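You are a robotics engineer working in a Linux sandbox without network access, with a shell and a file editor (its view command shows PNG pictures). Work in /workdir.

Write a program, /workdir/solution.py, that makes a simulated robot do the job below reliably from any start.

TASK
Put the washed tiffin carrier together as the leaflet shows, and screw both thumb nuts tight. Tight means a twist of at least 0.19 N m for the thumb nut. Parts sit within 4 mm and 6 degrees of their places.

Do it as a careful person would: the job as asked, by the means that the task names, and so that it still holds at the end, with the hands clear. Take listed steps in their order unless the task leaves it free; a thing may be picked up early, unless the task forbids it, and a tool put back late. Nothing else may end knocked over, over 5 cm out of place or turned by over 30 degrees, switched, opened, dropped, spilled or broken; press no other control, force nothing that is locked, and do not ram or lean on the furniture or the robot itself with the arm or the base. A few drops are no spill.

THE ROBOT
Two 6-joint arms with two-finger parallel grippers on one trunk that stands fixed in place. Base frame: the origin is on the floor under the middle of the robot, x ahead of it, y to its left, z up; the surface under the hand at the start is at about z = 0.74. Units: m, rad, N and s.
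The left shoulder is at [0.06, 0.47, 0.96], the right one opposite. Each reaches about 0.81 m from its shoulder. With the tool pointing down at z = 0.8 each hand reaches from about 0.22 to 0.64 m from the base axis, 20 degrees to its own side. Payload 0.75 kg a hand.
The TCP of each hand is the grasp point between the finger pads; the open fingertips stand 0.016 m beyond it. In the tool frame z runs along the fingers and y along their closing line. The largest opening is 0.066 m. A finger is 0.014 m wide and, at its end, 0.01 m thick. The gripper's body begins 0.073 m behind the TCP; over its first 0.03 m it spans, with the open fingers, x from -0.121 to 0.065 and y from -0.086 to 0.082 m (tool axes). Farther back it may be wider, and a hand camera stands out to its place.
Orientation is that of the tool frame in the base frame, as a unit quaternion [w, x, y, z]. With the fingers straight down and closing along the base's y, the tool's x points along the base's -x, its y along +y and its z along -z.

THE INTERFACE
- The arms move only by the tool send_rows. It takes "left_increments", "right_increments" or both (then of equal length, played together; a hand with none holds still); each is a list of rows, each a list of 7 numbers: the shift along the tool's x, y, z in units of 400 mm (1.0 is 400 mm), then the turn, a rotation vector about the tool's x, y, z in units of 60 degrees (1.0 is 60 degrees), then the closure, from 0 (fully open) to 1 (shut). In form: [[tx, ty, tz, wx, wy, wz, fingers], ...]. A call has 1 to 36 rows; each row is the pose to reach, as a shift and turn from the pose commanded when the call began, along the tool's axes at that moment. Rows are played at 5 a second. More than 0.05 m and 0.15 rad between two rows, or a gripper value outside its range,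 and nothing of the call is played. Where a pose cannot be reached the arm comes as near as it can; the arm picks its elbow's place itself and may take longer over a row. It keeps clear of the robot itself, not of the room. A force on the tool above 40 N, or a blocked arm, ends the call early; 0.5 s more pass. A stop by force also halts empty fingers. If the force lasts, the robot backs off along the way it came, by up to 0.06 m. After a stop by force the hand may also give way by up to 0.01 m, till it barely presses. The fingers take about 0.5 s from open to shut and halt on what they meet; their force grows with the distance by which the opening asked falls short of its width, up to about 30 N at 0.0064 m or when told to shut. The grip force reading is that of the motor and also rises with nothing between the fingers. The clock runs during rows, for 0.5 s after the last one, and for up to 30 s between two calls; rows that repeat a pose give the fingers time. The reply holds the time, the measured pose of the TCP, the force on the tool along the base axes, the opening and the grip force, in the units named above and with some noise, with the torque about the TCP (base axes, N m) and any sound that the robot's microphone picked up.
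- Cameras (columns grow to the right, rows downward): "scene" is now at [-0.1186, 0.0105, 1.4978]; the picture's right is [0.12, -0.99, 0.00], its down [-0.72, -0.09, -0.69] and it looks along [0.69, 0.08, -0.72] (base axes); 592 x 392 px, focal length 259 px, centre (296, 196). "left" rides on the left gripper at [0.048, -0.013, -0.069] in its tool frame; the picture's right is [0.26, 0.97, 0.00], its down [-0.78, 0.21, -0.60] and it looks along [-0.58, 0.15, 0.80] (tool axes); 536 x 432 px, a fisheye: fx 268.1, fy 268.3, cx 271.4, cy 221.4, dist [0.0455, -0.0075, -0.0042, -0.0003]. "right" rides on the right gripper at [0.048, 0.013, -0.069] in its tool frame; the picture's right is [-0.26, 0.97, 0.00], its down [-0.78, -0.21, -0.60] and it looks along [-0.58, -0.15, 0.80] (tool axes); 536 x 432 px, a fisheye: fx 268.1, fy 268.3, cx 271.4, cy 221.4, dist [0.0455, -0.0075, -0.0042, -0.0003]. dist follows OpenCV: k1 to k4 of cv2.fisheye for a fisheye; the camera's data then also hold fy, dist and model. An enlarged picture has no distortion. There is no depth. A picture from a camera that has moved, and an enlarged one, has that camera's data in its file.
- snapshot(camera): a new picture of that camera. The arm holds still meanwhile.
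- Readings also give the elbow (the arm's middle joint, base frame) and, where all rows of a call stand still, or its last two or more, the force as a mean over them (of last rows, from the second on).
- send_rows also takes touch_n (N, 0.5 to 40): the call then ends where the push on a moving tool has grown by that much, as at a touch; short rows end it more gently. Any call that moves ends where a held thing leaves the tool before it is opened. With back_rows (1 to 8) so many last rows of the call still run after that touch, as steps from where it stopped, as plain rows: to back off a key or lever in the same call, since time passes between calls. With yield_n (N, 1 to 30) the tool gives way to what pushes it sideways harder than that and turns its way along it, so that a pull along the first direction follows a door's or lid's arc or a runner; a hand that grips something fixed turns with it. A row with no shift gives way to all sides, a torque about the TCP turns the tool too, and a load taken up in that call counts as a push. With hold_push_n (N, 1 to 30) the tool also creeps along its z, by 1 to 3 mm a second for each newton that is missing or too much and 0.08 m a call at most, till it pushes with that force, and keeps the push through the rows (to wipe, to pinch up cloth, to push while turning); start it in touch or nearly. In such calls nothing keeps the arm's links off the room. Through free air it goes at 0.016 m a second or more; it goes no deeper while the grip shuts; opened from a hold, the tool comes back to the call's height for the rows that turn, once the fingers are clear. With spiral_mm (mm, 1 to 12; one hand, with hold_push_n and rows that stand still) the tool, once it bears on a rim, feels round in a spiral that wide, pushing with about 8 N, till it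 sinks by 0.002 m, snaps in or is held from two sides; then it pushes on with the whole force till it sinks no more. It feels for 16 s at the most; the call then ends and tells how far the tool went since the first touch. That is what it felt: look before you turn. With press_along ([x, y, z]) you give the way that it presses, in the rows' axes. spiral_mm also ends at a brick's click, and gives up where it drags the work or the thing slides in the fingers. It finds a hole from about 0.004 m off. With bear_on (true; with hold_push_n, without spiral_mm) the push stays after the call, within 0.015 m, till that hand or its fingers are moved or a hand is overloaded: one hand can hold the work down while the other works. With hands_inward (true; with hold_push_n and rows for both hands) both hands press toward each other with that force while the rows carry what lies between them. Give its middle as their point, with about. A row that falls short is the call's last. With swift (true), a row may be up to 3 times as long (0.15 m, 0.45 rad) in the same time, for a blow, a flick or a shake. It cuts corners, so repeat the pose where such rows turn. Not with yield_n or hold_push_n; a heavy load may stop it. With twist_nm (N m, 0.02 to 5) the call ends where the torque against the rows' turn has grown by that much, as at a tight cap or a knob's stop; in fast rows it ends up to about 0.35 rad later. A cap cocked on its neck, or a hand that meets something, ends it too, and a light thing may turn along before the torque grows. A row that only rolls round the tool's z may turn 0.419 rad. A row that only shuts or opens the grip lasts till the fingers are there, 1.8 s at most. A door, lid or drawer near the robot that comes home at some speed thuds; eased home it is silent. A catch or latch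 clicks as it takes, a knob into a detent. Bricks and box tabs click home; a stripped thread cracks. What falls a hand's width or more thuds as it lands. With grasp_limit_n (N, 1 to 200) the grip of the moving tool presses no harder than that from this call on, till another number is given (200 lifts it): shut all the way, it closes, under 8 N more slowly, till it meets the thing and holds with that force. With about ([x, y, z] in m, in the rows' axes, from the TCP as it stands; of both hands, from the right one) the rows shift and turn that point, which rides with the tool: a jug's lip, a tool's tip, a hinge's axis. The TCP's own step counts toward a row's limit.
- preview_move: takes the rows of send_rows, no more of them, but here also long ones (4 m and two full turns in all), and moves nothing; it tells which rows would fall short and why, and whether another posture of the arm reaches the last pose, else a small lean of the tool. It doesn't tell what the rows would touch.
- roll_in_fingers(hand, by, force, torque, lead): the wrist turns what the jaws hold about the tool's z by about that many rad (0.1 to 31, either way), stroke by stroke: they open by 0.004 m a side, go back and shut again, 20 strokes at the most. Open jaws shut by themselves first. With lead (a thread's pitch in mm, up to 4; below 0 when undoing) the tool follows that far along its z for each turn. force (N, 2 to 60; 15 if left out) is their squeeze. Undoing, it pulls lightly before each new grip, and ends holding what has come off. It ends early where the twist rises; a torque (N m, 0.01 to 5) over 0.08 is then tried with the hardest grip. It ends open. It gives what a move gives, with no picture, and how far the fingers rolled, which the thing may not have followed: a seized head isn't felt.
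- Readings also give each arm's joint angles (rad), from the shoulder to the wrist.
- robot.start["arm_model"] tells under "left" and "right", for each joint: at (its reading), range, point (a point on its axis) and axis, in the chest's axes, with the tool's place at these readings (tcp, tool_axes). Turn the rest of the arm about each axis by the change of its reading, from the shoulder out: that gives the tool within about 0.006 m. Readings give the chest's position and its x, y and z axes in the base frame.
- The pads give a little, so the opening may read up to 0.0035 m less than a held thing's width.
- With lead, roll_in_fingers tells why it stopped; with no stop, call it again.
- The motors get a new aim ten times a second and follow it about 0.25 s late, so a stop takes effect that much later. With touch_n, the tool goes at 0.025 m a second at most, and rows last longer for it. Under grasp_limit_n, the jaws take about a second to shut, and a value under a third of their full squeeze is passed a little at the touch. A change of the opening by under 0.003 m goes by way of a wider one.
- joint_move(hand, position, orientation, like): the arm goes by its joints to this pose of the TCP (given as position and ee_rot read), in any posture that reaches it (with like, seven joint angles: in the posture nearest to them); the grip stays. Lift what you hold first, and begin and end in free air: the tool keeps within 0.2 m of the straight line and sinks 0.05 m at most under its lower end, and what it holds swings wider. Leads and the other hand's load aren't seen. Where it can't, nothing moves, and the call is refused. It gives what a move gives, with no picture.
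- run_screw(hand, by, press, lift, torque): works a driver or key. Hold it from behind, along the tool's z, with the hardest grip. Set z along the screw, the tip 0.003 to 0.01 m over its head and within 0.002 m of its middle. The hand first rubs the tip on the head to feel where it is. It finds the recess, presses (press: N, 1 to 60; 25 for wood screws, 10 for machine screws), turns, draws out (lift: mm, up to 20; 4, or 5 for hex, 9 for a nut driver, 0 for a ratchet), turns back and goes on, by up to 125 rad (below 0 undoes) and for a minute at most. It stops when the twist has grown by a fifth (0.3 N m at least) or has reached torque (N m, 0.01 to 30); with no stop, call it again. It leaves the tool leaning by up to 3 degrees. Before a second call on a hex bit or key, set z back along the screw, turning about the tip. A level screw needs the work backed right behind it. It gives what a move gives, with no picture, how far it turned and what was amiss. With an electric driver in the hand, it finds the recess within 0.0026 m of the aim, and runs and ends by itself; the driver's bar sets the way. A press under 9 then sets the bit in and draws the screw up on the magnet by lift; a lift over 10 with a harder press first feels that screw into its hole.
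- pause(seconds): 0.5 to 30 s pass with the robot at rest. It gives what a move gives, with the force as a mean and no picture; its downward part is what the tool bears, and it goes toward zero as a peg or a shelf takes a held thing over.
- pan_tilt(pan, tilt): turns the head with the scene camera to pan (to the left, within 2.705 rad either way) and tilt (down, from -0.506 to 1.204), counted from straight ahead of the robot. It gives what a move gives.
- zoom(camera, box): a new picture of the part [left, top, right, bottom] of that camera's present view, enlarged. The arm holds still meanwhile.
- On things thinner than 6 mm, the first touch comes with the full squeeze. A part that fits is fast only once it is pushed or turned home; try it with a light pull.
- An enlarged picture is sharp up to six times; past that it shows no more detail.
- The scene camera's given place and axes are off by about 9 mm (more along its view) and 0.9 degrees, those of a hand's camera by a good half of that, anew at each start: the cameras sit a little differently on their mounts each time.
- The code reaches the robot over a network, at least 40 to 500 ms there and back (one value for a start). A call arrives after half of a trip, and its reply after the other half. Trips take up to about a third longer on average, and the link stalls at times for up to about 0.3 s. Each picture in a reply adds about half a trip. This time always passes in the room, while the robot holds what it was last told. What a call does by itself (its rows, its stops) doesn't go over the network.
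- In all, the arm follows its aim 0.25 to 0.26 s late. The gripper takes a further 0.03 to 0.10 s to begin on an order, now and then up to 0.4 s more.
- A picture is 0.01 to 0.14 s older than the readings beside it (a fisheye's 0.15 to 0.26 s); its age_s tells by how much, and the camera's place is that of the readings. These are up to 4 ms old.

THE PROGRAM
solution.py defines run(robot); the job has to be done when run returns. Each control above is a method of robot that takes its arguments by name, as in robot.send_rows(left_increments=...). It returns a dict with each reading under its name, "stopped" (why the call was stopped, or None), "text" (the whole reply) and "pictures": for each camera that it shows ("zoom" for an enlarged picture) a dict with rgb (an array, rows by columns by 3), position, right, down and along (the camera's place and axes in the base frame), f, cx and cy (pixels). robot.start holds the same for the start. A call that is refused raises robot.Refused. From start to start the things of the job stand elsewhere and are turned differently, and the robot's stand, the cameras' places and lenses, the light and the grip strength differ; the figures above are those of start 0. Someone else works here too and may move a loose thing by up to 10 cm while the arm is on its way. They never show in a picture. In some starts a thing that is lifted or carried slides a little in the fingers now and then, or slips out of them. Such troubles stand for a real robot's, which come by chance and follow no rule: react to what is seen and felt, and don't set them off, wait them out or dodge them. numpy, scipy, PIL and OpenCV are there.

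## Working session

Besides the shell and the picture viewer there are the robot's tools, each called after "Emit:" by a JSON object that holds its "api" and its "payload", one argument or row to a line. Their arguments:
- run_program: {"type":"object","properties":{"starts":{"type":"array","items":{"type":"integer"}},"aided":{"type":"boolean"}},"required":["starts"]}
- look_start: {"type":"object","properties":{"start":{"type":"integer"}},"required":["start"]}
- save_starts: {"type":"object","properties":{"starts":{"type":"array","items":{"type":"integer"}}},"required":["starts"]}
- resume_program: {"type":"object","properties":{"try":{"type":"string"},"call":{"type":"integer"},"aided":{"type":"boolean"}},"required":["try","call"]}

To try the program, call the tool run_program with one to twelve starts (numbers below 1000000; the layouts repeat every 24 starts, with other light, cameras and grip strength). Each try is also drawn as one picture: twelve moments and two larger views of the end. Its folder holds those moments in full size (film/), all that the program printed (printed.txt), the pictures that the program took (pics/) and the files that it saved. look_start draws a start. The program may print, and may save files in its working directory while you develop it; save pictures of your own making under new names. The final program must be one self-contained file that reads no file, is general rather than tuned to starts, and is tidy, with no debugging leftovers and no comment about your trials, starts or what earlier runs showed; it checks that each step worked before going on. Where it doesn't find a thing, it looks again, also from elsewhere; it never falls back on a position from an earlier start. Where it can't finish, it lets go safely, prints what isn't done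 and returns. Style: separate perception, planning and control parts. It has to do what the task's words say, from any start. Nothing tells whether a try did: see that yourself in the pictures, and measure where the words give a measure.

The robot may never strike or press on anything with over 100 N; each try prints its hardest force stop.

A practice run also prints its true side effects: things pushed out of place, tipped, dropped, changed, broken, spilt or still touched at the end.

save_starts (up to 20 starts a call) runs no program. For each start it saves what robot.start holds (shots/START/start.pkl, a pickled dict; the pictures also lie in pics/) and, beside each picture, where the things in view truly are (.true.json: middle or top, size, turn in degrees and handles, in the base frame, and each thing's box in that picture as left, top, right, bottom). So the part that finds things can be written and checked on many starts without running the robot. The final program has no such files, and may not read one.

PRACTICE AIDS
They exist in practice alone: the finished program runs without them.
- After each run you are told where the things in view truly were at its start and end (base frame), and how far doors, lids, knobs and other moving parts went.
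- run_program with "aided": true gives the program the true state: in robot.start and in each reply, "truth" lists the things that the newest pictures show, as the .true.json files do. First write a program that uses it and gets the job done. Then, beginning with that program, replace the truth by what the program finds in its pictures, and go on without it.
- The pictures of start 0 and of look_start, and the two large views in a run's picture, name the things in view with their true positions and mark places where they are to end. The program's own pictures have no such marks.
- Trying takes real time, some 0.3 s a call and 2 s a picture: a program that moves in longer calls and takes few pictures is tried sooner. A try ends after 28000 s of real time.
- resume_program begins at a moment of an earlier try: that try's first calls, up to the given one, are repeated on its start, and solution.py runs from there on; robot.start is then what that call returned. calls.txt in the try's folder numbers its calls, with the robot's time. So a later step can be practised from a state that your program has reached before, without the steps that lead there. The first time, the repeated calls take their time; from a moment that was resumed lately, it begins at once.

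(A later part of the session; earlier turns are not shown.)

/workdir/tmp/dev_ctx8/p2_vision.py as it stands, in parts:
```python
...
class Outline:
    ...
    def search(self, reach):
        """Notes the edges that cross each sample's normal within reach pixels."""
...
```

```bash
cd /workdir; cat > dev/pecks.py <<'EOF'
import glob,re,sys
import numpy as np
rows=[]
for f in sorted(sum([glob.glob(f'/workdir/runs/{p}_start*/log.txt') for p in sys.argv[2:]],[])):
    L=[l for l in open(f) if re.search(r'=====|look |peck|spiral|TROUBLE',l)]
    part=None;cur=None
    for l in L:
        w=l.split()[2:]
        if w[0]=='=====':
            if cur: rows.append(cur)
            cur=[f.split('/')[3],w[1],[]] if w[1] in('tin','lid','handle','nut') else None
        elif cur:
            if w[0]=='look': cur[2].append('L(%s,%s z%s m%s)'%(w[1],w[2],w[3],w[w.index('miss')+1]))
            elif w[0]=='peck': cur[2].append('P(%s,%s z%s)'%tuple(w[1:4]))
            elif w[0]=='spiral': 
                try: cur[2].append('S'+str((np.array(eval(''.join(w[1:])))*1000).round().astype(int).tolist()).replace(' ',''))
                except: cur[2].append('S?')
            else: cur[2].append('TROUBLE')
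    if cur: rows.append(cur)
for r in rows:
    if r[1]==sys.argv[1]: print(r[0][:3]+'_'+r[0][9:],' '.join(r[2][1:])[:330])
EOF
python dev/pecks.py nut 031 032 035 038
```

```text
031_25 L(0.4,-0.2 z13.3 m0.5) P(0.2,-0.8 z-0.1) L(0.1,-0.1 z-0.6 m0.1) L(-0.2,0.1 z-0.5 m0.2)
031_25 L(0.3,-1.0 z12.1 m1.1) P(0.3,-0.5 z-0.1) L(0.5,-0.5 z-0.2 m0.7) L(0.3,0.3 z-0.2 m0.5)
031_31 L(0.9,0.6 z11.8 m1.1) P(0.2,-0.5 z-0.1) L(0.3,-0.5 z-0.5 m0.6) L(0.3,0.2 z-0.3 m0.4)
031_31 L(0.2,1.9 z9.1 m1.9) P(-0.8,-0.0 z-0.6) L(-0.3,-0.1 z-0.8 m0.3) L(0.1,0.1 z-0.6 m0.2)
031_35 L(-1.4,-0.6 z11.0 m1.5) P(-0.3,-0.5 z0.1) L(-0.3,-0.7 z-0.7 m0.7) L(-0.4,-0.6 z-0.4 m0.8) TROUBLE TROUBLE
031_35 L(-0.1,-0.3 z12.8 m0.3) P(0.6,-0.3 z5.7) S[-3,-1,-6] L(0.0,0.7 z0.1 m0.7) L(0.1,-0.3 z-0.3 m0.3)
031_37 L(-0.8,0.3 z11.0 m0.8) P(-0.8,0.2 z-0.1) L(-0.1,-0.5 z1.1 m0.5) L(-0.3,-0.2 z-0.4 m0.3)
031_37 L(1.8,0.5 z11.8 m1.9) P(-0.0,-0.0 z-0.6) L(-0.0,0.0 z-0.7 m0.0) L(0.1,0.0 z-0.8 m0.1)
031_48 L(0.7,-0.7 z8.6 m1.0) P(0.2,-0.1 z-0.3) L(0.2,0.3 z-0.4 m0.4) L(-0.3,-0.3 z-0.4 m0.4)
031_48 L(-1.7,-0.1 z10.1 m1.7) P(-0.5,0.2 z-0.4) L(0.1,-0.1 z-0.9 m0.1) L(-0.9,0.4 z-0.3 m0.9)
031_50 
031_50 TROUBLE TROUBLE TROUBLE
031_54 L(1.7,-0.0 z11.1 m1.7) P(-0.5,0.1 z-0.0) L(-0.3,-0.3 z-0.1 m0.4) L(-0.4,0.1 z-0.2 m0.4)
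031_54 L(-0.4,-0.0 z12.4 m0.4) P(0.3,-0.4 z-0.2) L(0.0,0.2 z-0.0 m0.2) L(0.4,0.2 z-0.1 m0.4)
032_75 L(1.6,0.3 z12.0 m1.7) P(0.0,-1.1 z-0.2) L(-0.1,-0.9 z-0.9 m0.9) L(-0.1,-0.0 z-0.5 m0.1)
032_75 L(-2.9,0.4 z8.3 m3.0) L(-1.2,-0.3 z9.0 m1.3) P(-1.1,0.5 z-1.5) L(-0.1,2.8 z-3.3 m2.8) L(0.6,-0.1 z-0.4 m0.6)
032_76 L(-1.8,-0.6 z12.0 m1.9) P(0.3,0.6 z0.2) L(-0.1,-0.3 z-0.5 m0.3) L(-0.4,-0.0 z-0.4 m0.4)
032_76 L(-0.6,1.1 z10.3 m1.3) P(-0.4,1.1 z6.1) S[2,1,-7] L(0.0,-0.5 z-0.4 m0.5) L(0.1,-0.1 z-0.4 m0.1)
032_77 L(1.7,0.6 z10.8 m1.8) P(0.9,-0.5 z-0.3) L(0.1,-0.6 z-0.2 m0.6) L(0.1,-0.3 z-0.0 m0.3)
032_77 L(0.9,-1.8 z11.5 m2.0) P(-0.0,0.5 z5.3) S[-2,-1,-6] L(1.6,-1.0 z-0.9 m1.9) L(-0.1,-0.5 z-0.6 m0.5)
032_80 L(1.1,-0.6 z13.4 m1.3) P(0.4,0.0 z-0.4) L(-1.0,0.4 z-0.2 m1.1) L(-0.6,-0.2 z-0.5 m0.6)
032_80 L(-1.2,-0.6 z12.5 m1.3) P(-0.5,-0.0 z-0.3) L(-0.2,0.3 z-0.5 m0.3) L(0.2,0.2 z-0.7 m0.3)
032_81 L(2.2,0.9 z11.7 m2.4) P(0.1,-0.5 z-0.6) L(1.3,0.3 z-1.0 m1.4) L(0.6,0.3 z-0.5 m0.7)
032_81 L(2.0,-0.6 z12.0 m2.1) P(0.1,0.3 z0.8) L(0.3,0.4 z-0.3 m0.5) L(0.1,-0.3 z-0.3 m0.3)
032_82 L(0.0,0.5 z13.0 m0.5) P(0.1,-0.6 z5.4) S[1,1,-7] L(1.6,-0.1 z-1.0 m1.6) L(0.8,-0.2 z-0.9 m0.8)
032_82 L(1.1,-0.6 z11.8 m1.3) P(1.0,-0.4 z5.7) S[2,0,-6] L(0.1,0.4 z-0.7 m0.4) L(0.1,0.2 z-0.6 m0.2)
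032_84 L(-1.2,-2.1 z14.0 m2.4) P(-0.9,-0.7 z-0.2) L(0.1,0.1 z-0.1 m0.2) L(-0.3,-0.5 z-0.4 m0.6)
032_84 L(-1.0,0.1 z13.4 m1.0) P(0.7,0.0 z0.8) L(0.4,-0.4 z0.3 m0.5) L(-0.6,0.5 z-0.1 m0.7)
032_86 L(0.1,0.4 z9.3 m0.4) P(0.2,-1.1 z-0.1) L(0.1,-0.2 z-0.3 m0.2) L(-0.1,0.4 z-0.4 m0.4)
032_86 L(-2.5,-0.4 z13.0 m2.5) L(0.2,-0.9 z11.9 m0.9) P(-0.4,1.3 z6.8) S[4,-8,-1] L(-2.9,-2.0 z6.8 m3.6) L(-1.6,0.9 z12.8 m1.9) P(0.5,1.3 z6.6) S[-2,-3,-3] L(1.9,0.7 z3.1 m2.0) L(0.2,2.4 z14.5 m2.4) P(1.0,-0.5 z3.4) S[1,-10,-1] L(-1.3,-5.7 z4.0 m5.8) L(3.5,-3.3 z10.6 m4.8) L(4.1,-2.2 z12.4 m4.7) L(0.4,-2.0 z12.1 m2.0) P(-1.1,-1.0 z6.6)
032_88 L(-0.9,1.0 z11.5 m1.4) P(-0.8,1.6 z-0.0) L(0.1,0.5 z-0.5 m0.5) L(-0.0,0.0 z-0.4 m0.0)
032_88 
032_88 L(1.1,0.3 z12.3 m1.2) P(-0.3,0.1 z-0.4) L(-0.2,0.2 z-0.7 m0.3) L(0.1,-0.4 z-1.0 m0.4)
032_89 L(0.9,0.4 z12.8 m1.0) P(0.1,-0.0 z0.1) L(-0.1,0.1 z-0.3 m0.2) L(-0.5,0.3 z-0.4 m0.5)
032_89 L(-0.2,0.5 z12.1 m0.5) P(0.1,0.2 z-0.1) L(0.7,0.1 z-0.2 m0.7) L(-0.3,-0.2 z-0.1 m0.3)
032_90 L(-1.5,0.4 z13.0 m1.6) P(0.6,0.5 z-0.7) L(0.2,1.0 z-0.7 m1.0) L(-0.2,0.3 z-0.8 m0.4)
032_90 L(-0.8,0.5 z12.9 m1.0) P(-1.0,-0.5 z-0.4) L(0.6,0.2 z-0.7 m0.6) L(-0.4,-0.4 z-0.5 m0.5)
032_95 L(-2.2,-1.3 z10.6 m2.5) L(-0.5,-3.5 z11.0 m3.5) L(-0.2,-1.8 z12.6 m1.8) P(0.1,-0.3 z-0.6) L(0.0,-0.1 z-0.5 m0.1) L(-0.7,-0.5 z-0.5 m0.8)
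032_95 L(0.2,-1.4 z12.4 m1.4) P(0.6,-0.5 z-0.3) L(0.4,-0.1 z-0.5 m0.4) L(-0.1,0.0 z-0.5 m0.1)
035_25 L(0.5,0.3 z12.5 m0.6) P(0.5,0.7 z-0.6) L(0.3,0.0 z-0.6 m0.3) L(-0.4,-0.4 z-0.6 m0.6)
035_25 L(-0.6,1.0 z8.9 m1.2) P(0.2,0.6 z-1.1) L(0.6,0.9 z-1.1 m1.1) L(0.6,0.8 z-0.3 m1.0) TROUBLE
035_31 L(0.8,-0.6 z11.5 m1.0) P(0.7,-0.2 z5.9) S[0,-1,-6] L(-0.1,0.4 z-0.3 m0.4) L(0.3,0.1 z-0.4 m0.3)
035_31 L(-1.1,-0.2 z11.6 m1.1) P(-0.1,0.2 z-0.6) L(0.3,0.0 z-0.3 m0.3) L(-0.4,-0.1 z-0.3 m0.4) TROUBLE
035_37 L(-0.1,-1.0 z11.4 m1.1) P(0.9,0.2 z5.7) S[1,2,-6] L(-0.9,0.4 z-0.7 m1.0) L(-0.4,-0.1 z-0.4 m0.4)
035_37 L(0.1,0.7 z10.5 m0.7) P(0.6,-0.2 z-0.6) L(0.2,-0.0 z-0.9 m0.2) L(0.4,-0.1 z-0.7 m0.4) TROUBLE
035_48 L(0.6,-0.9 z10.6 m1.0) P(-1.7,0.7 z6.1) S[0,-2,-6] L(0.2,0.2 z-0.4 m0.3) L(-0.4,-0.2 z-0.2 m0.4)
035_48 L(1.1,0.3 z11.7 m1.2) P(0.2,0.6 z-0.0) L(-0.3,-0.2 z-0.5 m0.4) L(-0.9,0.5 z-0.4 m1.0) TROUBLE
035_54 L(0.3,-0.2 z12.4 m0.4) P(-0.7,1.2 z5.5) S[0,-4,-4] L(-0.1,-0.4 z-0.1 m0.4) L(-0.1,-0.6 z-0.2 m0.6)
035_54 L(0.4,-0.5 z11.9 m0.7) P(0.9,-0.5 z-0.1) L(0.7,-0.2 z-0.1 m0.7) L(0.5,0.2 z0.1 m0.6) TROUBLE
035_76 L(-1.5,-1.7 z6.6 m2.2) P(0.7,-0.5 z-0.0) L(0.5,-0.5 z-0.4 m0.7) L(-0.1,-0.2 z-0.5 m0.2)
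035_76 L(0.4,-1.1 z12.3 m1.2) P(-0.2,-0.4 z-0.8) L(-0.5,-0.5 z-0.4 m0.7) L(-0.2,-0.0 z-0.3 m0.2) TROUBLE
035_77 L(-0.8,-0.4 z12.5 m0.9) P(0.7,-0.0 z0.1) L(-0.2,-0.6 z0.2 m0.6) L(-0.4,-0.2 z-0.2 m0.4)
035_77 L(-0.5,-1.1 z12.0 m1.2) P(-0.0,0.1 z0.1) L(0.1,0.1 z-0.6 m0.2) L(-0.1,-0.4 z-0.5 m0.4) TROUBLE
035_80 L(1.1,-0.3 z14.9 m1.2) P(0.1,0.4 z4.5) S[-2,-7,-2] L(-3.2,-0.8 z0.0 m3.3) L(-1.1,0.1 z-0.4 m1.1)
035_80 TROUBLE TROUBLE TROUBLE
035_81 L(-1.7,0.4 z16.4 m1.7) P(-0.8,0.5 z-0.3) L(0.3,0.1 z-0.5 m0.4) L(-0.6,-0.4 z-0.5 m0.7)
035_81 L(0.7,-0.5 z12.2 m0.9) P(-0.2,0.3 z-0.3) L(0.3,0.4 z-0.3 m0.5) L(0.2,-0.4 z-0.4 m0.4) TROUBLE
035_82 L(-3.0,-0.2 z17.8 m3.0) L(-1.1,-0.2 z15.4 m1.1) P(-2.0,2.1 z6.0) S[-3,-2,-6] L(-0.2,-0.3 z-0.4 m0.3) L(-0.9,-0.6 z-0.4 m1.1)
035_82 L(0.3,-0.4 z13.1 m0.4) P(0.1,-0.0 z-0.4) L(0.0,-0.1 z-0.6 m0.1) L(0.1,-0.1 z-0.6 m0.2) TROUBLE
035_90 L(0.7,0.1 z12.9 m0.7) P(0.2,-0.4 z-0.2) L(0.4,-0.4 z-0.4 m0.6) L(0.2,-0.4 z-0.6 m0.4)
035_90 L(-1.1,0.0 z14.8 m1.1) P(0.9,1.9 z5.9) S[-3,-2,-6] L(0.8,0.2 z-0.5 m0.8) L(-0.6,0.4 z-0.5 m0.7)
035_95 L(0.4,0.4 z10.8 m0.6) P(0.0,2.3 z6.6) S[-5,7,-7] L(6.7,-3.3 z-0.9 m7.5) TROUBLE
038_100 L(0.2,1.0 z12.7 m1.0) P(0.8,0.5 z-0.3) L(0.7,-0.1 z-0.6 m0.7) L(0.2,-0.3 z-0.2 m0.3)
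038_100 L(-0.6,0.3 z13.6 m0.7) P(-1.6,2.2 z6.1) S[-2,8,-6] L(-5.9,10.8 z0.9 m12.4) L(0.0,0.0 z-0.0 m0.1) TROUBLE TROUBLE
038_101 L(-1.0,0.5 z11.7 m1.1) P(-0.3,0.1 z-0.2) L(0.0,0.3 z-0.3 m0.3) L(0.2,-0.0 z-0.4 m0.2)
038_101 L(-1.0,-0.0 z13.2 m1.0) P(-0.1,0.5 z0.0) L(0.3,0.4 z-0.7 m0.5) L(-0.2,-0.7 z-0.4 m0.7)
038_103 L(-1.9,-1.7 z12.4 m2.5) L(0.1,-0.5 z11.9 m0.5) P(-0.3,-0.4 z0.0) L(-0.1,0.1 z-0.2 m0.1) L(-0.8,0.4 z-0.1 m0.9)
038_103 L(-1.0,-0.3 z13.1 m1.1) P(-0.5,-0.4 z-0.3) L(-0.1,0.3 z-0.3 m0.3) L(0.1,-0.1 z-0.3 m0.1)
038_104 L(-0.4,-0.5 z10.1 m0.6) P(0.1,-0.7 z-0.1) L(0.0,-0.2 z-0.1 m0.2) L(0.0,-0.2 z0.1 m0.2)
038_104 L(1.1,2.0 z11.7 m2.3) P(-0.6,1.0 z-1.0) L(-1.1,0.9 z-1.3 m1.4) L(0.1,0.2 z-0.8 m0.2)
038_106 L(-2.2,-0.0 z11.4 m2.2) P(-1.5,0.2 z-0.5) L(-2.7,-0.5 z-1.3 m2.7) L(-0.1,0.4 z-0.1 m0.4)
038_106 L(0.4,0.7 z13.6 m0.8) P(-0.1,0.2 z-0.5) L(0.4,0.2 z-0.4 m0.5) L(-0.2,0.4 z-0.3 m0.5)
038_43 L(0.4,-0.4 z10.3 m0.6) P(0.4,-0.2 z0.0) L(0.6,0.2 z-0.5 m0.6) L(-0.4,-0.1 z-0.3 m0.4)
038_43 L(0.4,-1.5 z12.7 m1.5) P(1.0,0.5 z6.2) S[-1,1,-6] L(-0.0,-0.4 z-0.8 m0.4) L(-0.1,-0.4 z-0.3 m0.5)
038_44 L(-0.1,1.2 z11.7 m1.2) P(0.2,-0.2 z-0.3) L(0.2,0.4 z-0.8 m0.4) L(-0.2,-0.6 z-0.6 m0.7)
038_44 L(-0.6,1.6 z11.2 m1.7) P(-1.4,-0.0 z6.2) S[0,1,-6] L(0.3,-0.3 z-0.2 m0.4) L(-0.2,0.4 z-0.6 m0.4)
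038_45 L(-1.5,0.9 z10.7 m1.7) P(0.1,-0.3 z-0.6) L(-0.1,0.1 z-0.6 m0.1) L(0.1,-0.1 z-0.5 m0.1)
038_45 L(-0.6,0.1 z9.7 m0.6) P(-2.2,0.5 z5.7) S[-1,-2,-6] L(0.2,-0.5 z1.1 m0.5) L(-0.4,-0.5 z-0.3 m0.6)
038_46 L(0.7,1.1 z11.7 m1.3) P(-0.1,1.6 z6.2) S[-1,-4,-5] L(2.6,8.9 z1.6 m9.3) L(-0.4,2.6 z0.5 m2.7) TROUBLE
038_46 L(0.5,-0.1 z13.1 m0.5) P(-0.3,0.1 z0.3) L(-0.9,-0.2 z-0.6 m1.0) L(-1.2,-0.2 z-0.5 m1.2) TROUBLE TROUBLE TROUBLE TROUBLE
038_87 L(1.3,-0.3 z12.4 m1.4) P(1.4,-0.1 z-0.5) L(0.0,-0.4 z-0.1 m0.4) L(0.2,0.1 z-0.4 m0.2)
038_87 L(-0.5,0.8 z12.5 m0.9) P(-0.4,-0.4 z-0.5) L(-0.2,-0.1 z-0.8 m0.2) L(-0.4,0.2 z-0.5 m0.4)
038_97 L(-0.1,0.7 z11.7 m0.7) P(0.2,0.2 z-0.7) L(-0.3,0.2 z-0.3 m0.4) L(-0.2,0.0 z-0.2 m0.2)
038_97 L(4.1,-1.9 z12.4 m4.6) L(1.7,-0.4 z11.6 m1.7) P(0.1,-0.1 z-0.1) L(-0.6,0.1 z-0.2 m0.6) L(-0.7,0.1 z-0.3 m0.7)
038_98 L(-1.0,-2.1 z13.1 m2.4) P(-0.1,-0.6 z-0.8) L(0.0,-0.8 z-0.6 m0.8) L(-0.2,-0.6 z-0.4 m0.7)
038_98 
038_98 L(0.1,-2.3 z12.4 m2.3) P(-0.1,0.1 z0.3) L(-0.0,-0.4 z0.8 m0.4) L(-0.0,0.0 z-0.5 m0.0)
```

```bash
cd /workdir; python dev/pecks.py tin 032 035 038 | awk 'length($0)>125' | cut -c1-330; echo; python dev/pecks.py handle 031 032 035 038 | awk 'length($0)>115'| cut -c1-330; python dev/pecks.py handle 031 032 035 038 | wc -l;  python dev/pecks.py tin 032 035 038 | wc -l
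```

```text
032_75 L(-1.0,2.7 z87.9 m3.6) L(-2.1,3.2 z90.4 m4.3) L(-1.5,2.1 z90.3 m3.4) L(-1.1,2.3 z90.3 m3.2) L(-0.7,3.1 z91.2 m3.8) L(-1.4,3.1 z90.5 m4.3) L(-2.2,1.6 z90.0 m3.3) L(-0.1,2.1 z90.0 m2.7) TROUBLE
032_75 L(-0.1,-2.6 z88.1 m3.0) L(-0.8,-2.5 z89.5 m2.6) L(2.5,-2.7 z89.8 m4.3) L(0.9,-2.2 z90.7 m3.5) L(0.2,-3.6 z88.7 m4.4) L(2.0,-3.7 z90.5 m4.9) L(0.6,-2.7 z88.6 m3.2) L(-0.2,-2.6 z88.8 m3.5) TROUBLE
032_75 L(-0.9,2.2 z88.2 m4.2) L(-1.1,3.0 z90.7 m3.9) L(-2.3,3.6 z89.3 m5.1) L(1.2,3.0 z89.3 m3.3) L(-0.5,1.9 z89.9 m2.4) P(0.6,1.5 z73.1) L(0.4,1.4 z73.2 m1.7) L(-0.0,-0.6 z0.7 m1.6)
032_75 L(-0.8,-3.0 z37.9 m3.5) L(-0.4,-3.3 z37.3 m3.7) L(1.9,-1.8 z39.6 m3.1) L(0.6,-1.7 z40.7 m2.5) P(0.4,-0.4 z28.2) L(4.4,0.9 z28.5 m2.2) L(0.5,-1.3 z39.4 m3.2) L(1.1,-2.1 z41.4 m3.3) L(1.7,-1.4 z40.7 m2.5) P(-0.5,-1.2 z22.9) L(-0.4,-2.3 z22.7 m2.9) L(1.4,-0.5 z0.6 m1.4)
032_76 L(0.0,1.3 z90.3 m3.9) L(0.9,0.8 z90.2 m3.8) L(0.1,1.3 z89.6 m1.2) P(0.7,-0.9 z74.9) L(-0.6,-1.2 z74.9 m1.3) L(-2.1,0.6 z0.3 m2.0)
032_76 L(-0.6,-2.1 z40.3 m5.3) L(-0.9,0.1 z41.8 m3.9) L(-0.4,-1.5 z40.5 m4.9) L(-0.8,-1.0 z40.5 m1.3) P(2.5,-0.6 z34.7) L(0.6,-0.2 z35.1 m4.4) L(0.8,-1.7 z41.9 m6.5) L(-1.6,-1.6 z39.8 m1.8) P(1.4,1.9 z35.1) L(0.1,2.7 z35.7 m6.8) L(-0.7,-1.3 z40.8 m1.6) P(-1.5,0.6 z25.2) L(-1.0,0.1 z25.1 m1.0) L(1.6,-0.0 z0.3 m1.6)
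032_80 L(-1.2,-1.2 z40.5 m1.5) P(0.9,1.6 z35.1) L(-0.1,1.9 z36.0 m5.2) L(-0.1,-2.9 z40.8 m2.9) L(0.4,-1.3 z41.3 m1.4) P(-1.7,-1.2 z24.6) L(-1.0,-0.9 z24.5 m1.2) L(0.7,-0.1 z0.5 m1.2)
032_84 L(-0.3,0.9 z90.6 m2.6) L(-1.1,2.3 z90.6 m3.2) L(1.4,0.8 z90.9 m1.6) P(-3.2,0.6 z81.7) L(-3.2,0.3 z81.3 m1.9) L(-1.1,1.1 z90.3 m1.8) P(0.1,1.1 z73.4) L(0.8,0.7 z73.8 m1.3) L(-0.3,-0.3 z0.5 m1.6)
032_84 L(0.8,-3.1 z40.8 m5.1) L(0.4,-2.6 z39.9 m4.3) L(0.8,-1.0 z41.2 m4.9) L(-1.2,-1.4 z41.3 m1.8) P(-0.2,-0.9 z24.3) L(-0.2,-1.3 z24.8 m1.8) L(0.7,0.8 z0.4 m1.3)
032_89 L(0.3,2.2 z91.0 m2.6) L(0.4,1.0 z91.3 m1.0) P(-1.2,-0.2 z84.3) L(0.6,-0.6 z85.4 m3.8) L(1.3,0.1 z89.8 m5.2) L(1.0,2.5 z91.1 m5.4) L(1.6,1.1 z90.9 m4.6) L(1.8,1.6 z90.8 m1.9) P(1.1,0.2 z77.6) L(3.1,-0.4 z79.2 m3.3) L(-0.3,-0.5 z90.0 m4.2) L(1.0,2.7 z91.4 m5.8) TROUBLE
032_89 L(-1.2,-3.3 z41.2 m6.2) L(-0.6,-0.6 z41.6 m3.5) L(-1.2,-2.5 z40.0 m5.0) L(-1.5,-1.9 z38.5 m2.2) P(-1.7,-1.7 z24.7) L(-1.7,-1.4 z24.7 m1.8) L(1.2,-0.0 z0.0 m1.1)
035_25 L(1.0,2.4 z141.3 m6.1) L(-2.5,2.0 z140.6 m3.3) L(-2.2,-0.5 z143.0 m2.3) P(-0.6,1.3 z124.5) L(-1.0,1.3 z124.2 m1.6) L(-1.6,0.2 z0.4 m1.7)
035_31 L(-1.1,1.1 z141.5 m1.5) P(0.5,-2.3 z135.1) L(-0.0,-2.4 z136.8 m4.6) L(-0.1,1.5 z139.0 m0.7) P(0.3,0.5 z124.2) L(0.1,0.3 z124.6 m0.2) L(0.4,0.0 z0.8 m0.9)
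035_31 L(0.0,0.2 z40.5 m0.9) P(-0.1,0.5 z34.9) L(-0.3,0.3 z35.9 m3.8) L(-0.7,-0.4 z40.3 m0.5) P(-1.2,-0.2 z24.7) L(-1.2,-0.6 z24.2 m1.0) L(1.5,-0.3 z0.1 m1.5)
035_48 L(-0.6,3.5 z141.2 m3.2) L(1.2,0.2 z140.5 m2.4) P(3.5,0.1 z130.0) L(4.5,0.8 z130.4 m2.4) L(2.1,-0.4 z142.1 m2.7) L(-0.5,2.1 z141.5 m3.2) L(-1.1,1.6 z141.1 m2.9) L(0.6,0.9 z141.9 m2.0) P(-0.7,0.7 z123.7) L(-1.3,0.7 z123.5 m1.9) L(0.0,-0.1 z0.7 m1.7)
035_54 L(0.7,1.4 z38.1 m3.0) L(-0.1,-0.1 z41.1 m0.4) P(-3.7,-1.9 z34.2) L(-2.6,1.7 z35.7 m4.6) L(-1.8,0.2 z41.5 m1.8) P(0.2,1.4 z24.1) L(0.3,1.0 z25.0 m1.5) L(0.8,-1.6 z1.0 m2.2)
035_76 L(1.2,-0.2 z89.1 m3.4) L(0.8,0.3 z90.9 m0.8) P(-2.1,-0.9 z81.8) L(-2.3,-1.5 z81.0 m2.1) L(0.8,-0.0 z91.2 m0.9) P(-1.5,-1.4 z81.6) L(-2.4,-1.7 z81.4 m4.5) L(0.6,-0.6 z91.3 m4.7) L(2.0,1.6 z90.4 m5.3) L(1.9,2.3 z91.1 m2.7) L(0.8,1.0 z90.2 m1.4) P(1.1,0.1 z74.6) L(0.5,-0.8 z74.6 m1.2) L(-1.0,-0.0 z0.3 m1.2)
035_76 L(-1.5,-1.1 z39.9 m3.7) L(0.1,-1.6 z41.2 m1.9) P(2.1,1.6 z35.2) L(1.3,1.7 z35.9 m2.4) L(0.6,-0.5 z41.2 m1.1) P(1.7,1.2 z30.7) L(2.8,2.2 z31.1 m4.4) L(-1.5,-1.0 z41.0 m4.7) L(0.1,-2.0 z40.6 m5.0) L(0.6,-0.8 z40.4 m1.0) P(-2.0,-0.4 z23.8) L(-1.7,-0.7 z23.9 m1.9) L(1.7,-0.2 z0.3 m1.7)
035_77 L(-1.7,0.9 z90.0 m6.7) L(2.1,1.8 z90.4 m2.6) L(0.0,0.2 z90.0 m0.2) P(1.4,1.0 z73.8) L(1.9,0.9 z74.7 m1.7) L(0.1,0.3 z0.3 m0.6)
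038_100 L(-0.6,-0.9 z90.2 m4.0) L(2.6,1.7 z90.8 m2.5) L(1.6,0.8 z88.7 m1.5) P(-1.4,-0.9 z84.7) L(0.9,-1.0 z85.9 m1.1) L(-1.6,0.6 z89.5 m2.4) P(1.4,-2.8 z78.8) L(-2.8,-3.0 z78.8 m7.7) L(0.4,2.2 z88.9 m4.4) L(-1.0,-0.2 z90.5 m3.2) L(0.9,2.3 z90.7 m4.8) L(-0.9,-0.6 z91.2 m3.3) TROUBLE
038_100 L(-0.9,-0.5 z40.8 m3.6) L(-0.6,-1.3 z41.0 m3.7) L(0.4,-1.8 z41.2 m2.1) P(0.4,-1.3 z23.4) L(0.5,-1.5 z23.6 m1.6) L(-1.4,-1.1 z0.4 m1.9)
038_104 L(1.3,-0.1 z90.7 m4.5) L(0.7,0.6 z91.0 m3.3) L(1.8,-0.0 z91.4 m3.7) L(2.2,1.3 z91.2 m2.4) P(0.6,1.6 z74.0) L(0.8,1.3 z73.8 m1.3) L(-0.6,-0.4 z0.4 m1.2)
038_87 L(1.2,-1.9 z91.1 m6.0) L(0.9,2.2 z90.8 m2.5) L(0.9,-0.7 z88.9 m0.9) P(-1.9,1.5 z79.9) L(-3.9,1.9 z80.7 m3.2) L(1.6,0.3 z90.4 m1.5) P(2.1,0.5 z73.9) L(2.1,0.2 z75.4 m2.0) L(-0.5,0.9 z1.0 m0.5)

032_86 L(-0.6,0.3 z19.9 m2.1) P(0.6,-1.1 z16.9) L(-0.2,1.2 z16.2 m2.7) L(1.6,0.3 z22.3 m1.7) P(-1.1,0.9 z2.8) L(-2.2,-1.0 z3.0 m2.8) L(-0.0,-0.0 z0.2 m0.2)
032_88 L(1.7,-0.0 z21.7 m1.8) P(0.6,-4.7 z12.3) L(-0.7,-2.0 z12.6 m2.2) L(-1.0,-1.6 z22.9 m2.0) P(-0.2,1.0 z5.1) L(-0.0,0.6 z5.6 m1.0) L(-1.0,-1.0 z0.7 m1.6)
035_25 L(0.1,-2.1 z27.3 m2.2) P(-2.2,-3.6 z8.3) L(0.6,-1.5 z8.5 m1.7) L(1.6,-1.1 z27.4 m2.4) P(-1.5,0.3 z5.4) L(-0.3,-0.7 z5.5 m1.1) L(-0.3,-0.4 z0.7 m0.9)
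035_95 L(0.6,-0.5 z17.8 m0.9) P(-2.3,0.4 z15.0) L(-1.1,0.3 z14.7 m1.2) L(-0.8,-2.6 z20.1 m2.8) L(-0.3,-0.4 z19.7 m0.5) P(-2.0,-0.9 z17.1) L(-1.4,-0.6 z16.5 m1.7) L(-1.1,-1.6 z20.1 m2.1) P(-1.6,-0.7 z16.3) L(-1.7,-0.8 z15.9 m2.7) L(-0.5,-0.1 z20.5 m0.6) P(-2.0,0.7 z14.1) L(-1.4,-1.0 z14.0 m1.9) L(-0.9,-1.5 z19.2 m2.1) P(-1.6,-0.0
038_104 L(-0.9,0.0 z21.8 m0.9) P(2.3,-1.7 z13.3) L(-1.5,-1.6 z13.2 m2.6) L(0.4,4.1 z20.6 m5.4) L(-0.2,2.3 z20.9 m2.6) L(-1.2,0.8 z21.7 m1.5) P(1.5,-1.8 z15.6) L(0.6,-0.4 z15.7 m0.7) L(0.5,1.2 z22.3 m2.0) P(2.5,0.4 z12.7) L(0.6,-1.4 z12.6 m1.6) L(-0.6,3.2 z21.6 m4.1) L(-0.2,3.2 z21.2 m3.6) L(1.3,3.7 z21.2 m4.6) TROUBLE
038_46 L(1.4,2.1 z18.4 m2.6) L(0.0,1.6 z19.4 m1.7) P(-2.1,-6.1 z14.9) L(-1.2,1.7 z15.5 m3.0) L(0.1,1.2 z19.4 m1.7) P(-1.0,-0.3 z4.7) L(-0.9,0.6 z4.7 m1.1) L(-1.2,0.3 z0.7 m1.4)
50
115
```

```bash
cd /workdir; sed -n 221,602p runs/038_start100/log.txt | grep -v -E "picture|likely|watch" | cut -c1-150 | awk '!/obs (left|right)/ || /fit 0\.[0-6]/' | head -120
```

```text
 351.8 #135 ===== tin
 351.8 #135 checkpoint 135 00:46:43 cpu 146 rss 122420 226664 2242148
 351.8 #135    plan tin [(0, 103, 0, 1)] [0.04, 0.18] 9
 376.6 #140 at grasp    1.4   -0.6    0.5 |  0.05  -0.15  -0.14
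 378.0 #141 gripped 0.0047 21.8    1.7   -1.3    0.7 | -0.25  -0.45  -0.12
 380.7 #144 in hand 0.004   -4.9    1.7    2.2 |  0.83   1.29  -7.68
 380.7 #144    truth food tin [0.407, 0.177, 0.816] -15.0 2 [0.786, 0.845]
 380.7 #144    plan tin [(0, 0, 0, 1)] [0.0, 0.03] 2
 398.3 #150 look   -0.5   -2.7  139.0 |  0.86  -0.69  -0.20 miss 3.8 mouth 86 [0.68 0.83]
 409.3 #155 look   -0.6   -0.9   90.2 |  0.09   0.37  -2.28 miss 4.0 mouth 86 [0.7  0.84]
 420.1 #160 obs left surprise   -0.2    0.9    0.1 |  0.24   0.15  -0.06 fit 0.69 of 366 [0.68 0.84]
 420.1 #160 look    2.6    1.7   90.8 |  0.50  -0.81  -0.06 miss 2.5 mouth 86 [0.68 0.84]
 431.2 #165 obs left surprise   -0.1    0.5   -0.3 |  0.06   0.12   0.02 fit 0.69 of 373 [0.69 0.82]
 431.2 #165 look    1.6    0.8   88.7 |  0.56  -0.43  -0.17 miss 1.5 mouth 86 [0.69 0.82]
 441.7 #166 peck   -1.4   -0.9   84.7 | -0.27   0.56  -0.25
 441.7 #170 obs left surprise   -0.2    0.0   -0.4 | -0.04   0.04   0.06 fit 0.67 of 432 [0.69 0.83]
 441.7 #170 look    0.9   -1.0   85.9 | -1.27   0.25   0.06 miss 1.1 mouth 86 [0.69 0.83]
 452.6 #175 look   -1.6    0.6   89.5 |  1.02   0.33  -1.48 miss 2.4 mouth 86 [0.7  0.84]
 463.4 #176 peck    1.4   -2.8   78.8 | -0.21   0.28   0.02
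 463.4 #180 look   -2.8   -3.0   78.8 |  0.34   6.01   3.37 miss 7.7 mouth 86 [0.71 0.84]
 475.0 #185 look    0.4    2.2   88.9 |  0.50  -0.12  -1.95 miss 4.4 mouth 86 [0.69 0.84]
 485.7 #190 look   -1.0   -0.2   90.5 |  0.14  -0.05   2.12 miss 3.2 mouth 86 [0.7  0.84]
 496.6 #195 look    0.9    2.3   90.7 |  0.40  -0.28  -2.15 miss 4.8 mouth 86 [0.68 0.84]
 507.5 #200 look   -0.9   -0.6   91.2 |  0.09  -0.12   1.96 miss 3.3 mouth 86 [0.71 0.84]
 507.5 #200 TROUBLE the tin did not go on to the rods
 524.3 #205 stack at [0.394 0.016 0.752] 0.83
 524.3 #206   lid sweep 0.00 fit 0.85 [ 0.45  -0.407  0.751] 2
 524.3 #207   nut sweep 0.00 fit 0.84 [0.357 0.339 0.74 ] 0
 524.3 #208   nut sweep 0.00 fit 0.83 [ 0.33  -0.127  0.75 ] 0
 549.4 #217 stack at [0.394 0.016 0.752] 0.79
 549.4 #218 on frame tin (0.3501764677639749, 848) (array([0.00386524, 0.00235643, 0.13387763]), 0.1362354642312479)
 549.4 #219   tin sweep 0.00 fit 0.59 [0.594 0.105 0.75 ] 0
 549.4 #220   tin sweep 0.00 fit 0.39 [ 0.415 -0.382  0.751] 2
 549.4 #221   lid sweep 0.00 fit 0.86 [ 0.45  -0.407  0.751] 2
 549.4 #222   handle sweep 0.00 fit 0.74 [ 0.61  -0.092  0.75 ] 0
 549.4 #223   nut sweep 0.00 fit 0.84 [0.357 0.339 0.74 ] 0
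 549.4 #224   nut sweep 0.00 fit 0.83 [ 0.33  -0.127  0.75 ] 0
 585.9 #232   tin sweep 0.00 fit 0.37 [0.45  0.181 0.75 ] 3
 585.9 #233   tin sweep 0.00 fit 0.38 [0.438 0.277 0.74 ] 1
 600.5 #236 obs left surprise    1.0    0.2   -0.1 |  0.12   0.29   0.07 fit 0.69 of 1086 []
 614.4 #242   tin sweep 0.00 fit 0.53 [0.439 0.152 0.75 ] 3
 614.4 #243   tin sweep 0.00 fit 0.48 [0.606 0.404 0.74 ] 2
 614.4 #244   tin sweep 0.00 fit 0.06 [ 0.233 -0.29   0.74 ] 0
 614.4 #245   tin sweep 0.00 fit 0.49 [0.61  0.401 0.74 ] 3
 633.7 #248 obs left surprise   -0.6    0.5    0.5 |  0.44  -0.29  -0.03 fit 0.63 of 1040 []
 649.4 #252 obs right surprise   -0.8    0.3   -1.6 | -0.24  -0.44   0.02 fit 0.68 of 1031 []
 649.4 #254   tin sweep 0.00 fit 0.48 [0.521 0.403 0.74 ] 4
 649.4 #255   tin sweep 0.00 fit 0.46 [0.466 0.294 0.74 ] 2
 684.0 #264   tin sweep 0.00 fit 0.43 [0.518 0.414 0.74 ] 0
 684.0 #265   tin sweep 0.00 fit 0.41 [0.514 0.371 0.74 ] 2
 701.1 #268 obs left surprise    1.2   -1.3    0.5 |  0.15   0.06  -0.04 fit 0.63 of 1108 []
 714.8 #272 obs right surprise   -0.2    0.1    0.1 | -0.10   0.02   0.07 fit 0.65 of 1329 []
 714.8 #274   tin sweep 0.00 fit 0.32 [0.264 0.085 0.744] 8
 714.8 #275   tin sweep 0.00 fit 0.30 [ 0.239 -0.448  0.74 ] 3
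 764.6 #292   tin sweep 0.00 fit 0.43 [0.359 0.175 0.75 ] 2
 781.9 #297 nut 0.76 [ 0.329 -0.128  0.75 ] [0. 0. 1.]
 781.9 #297    truth thumb nut [0.328, -0.131, 0.758] -168.0 0 [0.75, 0.767]
 794.6 #298 ===== tin
 794.6 #298 checkpoint 298 01:05:14 cpu 285 rss 163080 227692 2358840
 794.6 #298    plan tin [(0, 118, 0, 2)] [0.83, 0.04] 12
 807.3 #302 at grasp    0.0    0.3    3.5 | -0.25   0.16   0.30
 808.8 #303 gripped 0.0046 21.9    1.2    0.4    3.1 | -0.24  -0.17   0.25
 811.4 #306 in hand 0.0046   -0.3   -1.7    2.7 |  0.15   0.38   1.72
 811.4 #306    truth food tin [0.593, 0.098, 0.817] -85.0 0 [0.79, 0.845]
 811.4 #306    plan tin [(0, 0, 0, 2)] [0.0, 0.02] 2
 826.3 #312 obs left surprise    0.7   -0.1   -0.5 |  0.11   0.46  -0.18 fit 0.67 of 600 [0.74 0.83]
 826.3 #312 look    0.5    2.3  137.8 | -0.51   0.19   0.28 miss 3.1 mouth 86 [0.74 0.83]
 837.4 #317 obs left surprise    0.2    0.0   -0.4 |  0.06   0.28   0.04 fit 0.69 of 685 [0.75 0.82]
 837.4 #317 look   -0.6    0.2   90.5 | -0.51  -0.31   0.07 miss 1.1 mouth 86 [0.75 0.82]
 847.8 #318 peck   -0.5    0.0   74.3 | -0.25   0.06   0.17
 847.8 #322 obs left surprise   -0.2    0.2   -0.0 | -0.07   0.10  -0.09 fit 0.69 of 693 [0.75 0.82]
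 847.8 #322 look   -0.6    0.1   74.2 | -0.28   0.08   0.20 miss 0.8 mouth 86 [0.75 0.82]
 858.9 #323 TROUBLE the left arm was stopped: stopped in row 13 (left hand): the force on the tool passed its limit at 44 N (the readings are from aft
 870.0 #329 stack at [0.394 0.015 0.752] 0.69
 870.0 #330   tin sweep 0.00 fit 0.33 [0.542 0.51  0.74 ] 2
 870.0 #331   tin sweep 0.00 fit 0.39 [ 0.415 -0.382  0.751] 2
 870.0 #332   lid sweep 0.00 fit 0.85 [ 0.45  -0.407  0.751] 2
 870.0 #333   nut sweep 0.00 fit 0.84 [0.357 0.339 0.74 ] 0
 870.0 #334   nut sweep 0.00 fit 0.83 [ 0.33  -0.127  0.75 ] 0
 870.0 #334    plan tin [(0, 0, 0, 25)] [0.0, 0.77] 2
 889.2 #337 obs left surprise   -0.3    0.1   -0.1 |  0.34   0.10  -0.39 fit 0.52 of 489 [0.64]
 900.7 #342 obs left surprise   -1.5    4.5   -0.2 | -0.32  -0.36  -0.62 fit 0.60 of 1239 [0.55]
 900.7 #342 put down 0.55    0.0    0.0    0.0 |  0.00   0.00   0.00
 900.7 #342    truth food tin [0.493, 0.113, 0.777] -1.0 0 [0.75, 0.805]
 900.7 #342 TROUBLE the tin did not stay where it was put
 909.9 #346 stack at [0.394 0.017 0.752] 0.66
 909.9 #347   tin sweep 0.00 fit 0.74 [0.493 0.12  0.75 ] 0
 909.9 #348   tin sweep 0.00 fit 0.39 [ 0.415 -0.382  0.751] 2
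 909.9 #349   lid sweep 0.00 fit 0.85 [ 0.45  -0.407  0.751] 2
 909.9 #350   handle sweep 0.00 fit 0.83 [ 0.609 -0.091  0.751] 0
 909.9 #351   nut sweep 0.00 fit 0.84 [0.357 0.339 0.74 ] 0
 909.9 #352   nut sweep 0.00 fit 0.83 [ 0.33  -0.127  0.75 ] 0
 948.4 #360   tin sweep 0.00 fit 0.47 [0.494 0.391 0.74 ] 1
 975.4 #369   tin sweep 0.00 fit 0.50 [0.672 0.428 0.74 ] 1
 975.4 #370   tin sweep 0.00 fit 0.42 [0.626 0.411 0.74 ] 1
 975.4 #371   tin sweep 0.00 fit 0.41 [0.593 0.441 0.74 ] 0
 993.4 #374 obs left surprise    0.0    0.2    0.2 |  0.17   0.09   0.01 fit 0.67 of 1144 []
1009.5 #378 obs right surprise    0.1    0.0    1.2 |  0.07  -0.05  -0.09 fit 0.69 of 1087 []
1025.1 #384   tin sweep 0.00 fit 0.36 [0.297 0.51  0.74 ] 2
1025.1 #385   tin sweep 0.00 fit 0.29 [0.268 0.537 0.739] 1
1043.3 #390   tin sweep 0.00 fit 0.48 [0.595 0.386 0.74 ] 1
1059.1 #393 obs left surprise    0.2   -0.4    0.0 | -0.02  -0.03   0.05 fit 0.66 of 1344 []
1059.1 #395   tin sweep 0.00 fit 0.28 [ 0.274 -0.049  0.737] 2
1073.8 #398 obs right surprise    0.4    0.1    0.7 |  0.12   0.02  -0.03 fit 0.69 of 1388 []
1073.8 #400   tin sweep 0.00 fit 0.26 [0.268 0.065 0.74 ] 2
1073.8 #401   tin sweep 0.00 fit 0.23 [ 0.268 -0.063  0.74 ] 5
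1073.8 #402   tin sweep 0.00 fit 0.32 [ 0.244 -0.457  0.739] 3
1090.3 #407   tin sweep 0.00 fit 0.38 [0.29  0.508 0.74 ] 1
1113.4 #416   tin sweep 0.00 fit 0.30 [0.741 0.526 0.74 ] 0
1113.4 #417   tin sweep 0.00 fit 0.33 [0.714 0.496 0.74 ] 2
1143.8 #426 nut 0.76 [ 0.329 -0.127  0.75 ] [0. 0. 1.]
1143.8 #426    truth thumb nut [0.328, -0.132, 0.758] -168.0 0 [0.75, 0.767]
1156.0 #427 TROUBLE a tin was not found
1156.0 #430 stack at [0.393 0.017 0.752] 0.66
1156.0 #431 on frame tin (0.7192944424093188, 1038) (array([-0.01079121,  0.00100059,  0.00326091]), 0.13334491384321176)
1156.0 #432   tin sweep 0.00 fit 0.81 [0.493 0.12  0.75 ] 0
1156.0 #433   lid sweep 0.00 fit 0.85 [ 0.45  -0.407  0.751] 2
1156.0 #434   handle sweep 0.00 fit 0.83 [ 0.609 -0.091  0.751] 0
1156.0 #435   nut sweep 0.00 fit 0.84 [0.357 0.339 0.74 ] 0
1156.0 #436   nut sweep 0.00 fit 0.83 [ 0.33  -0.127  0.75 ] 0
```

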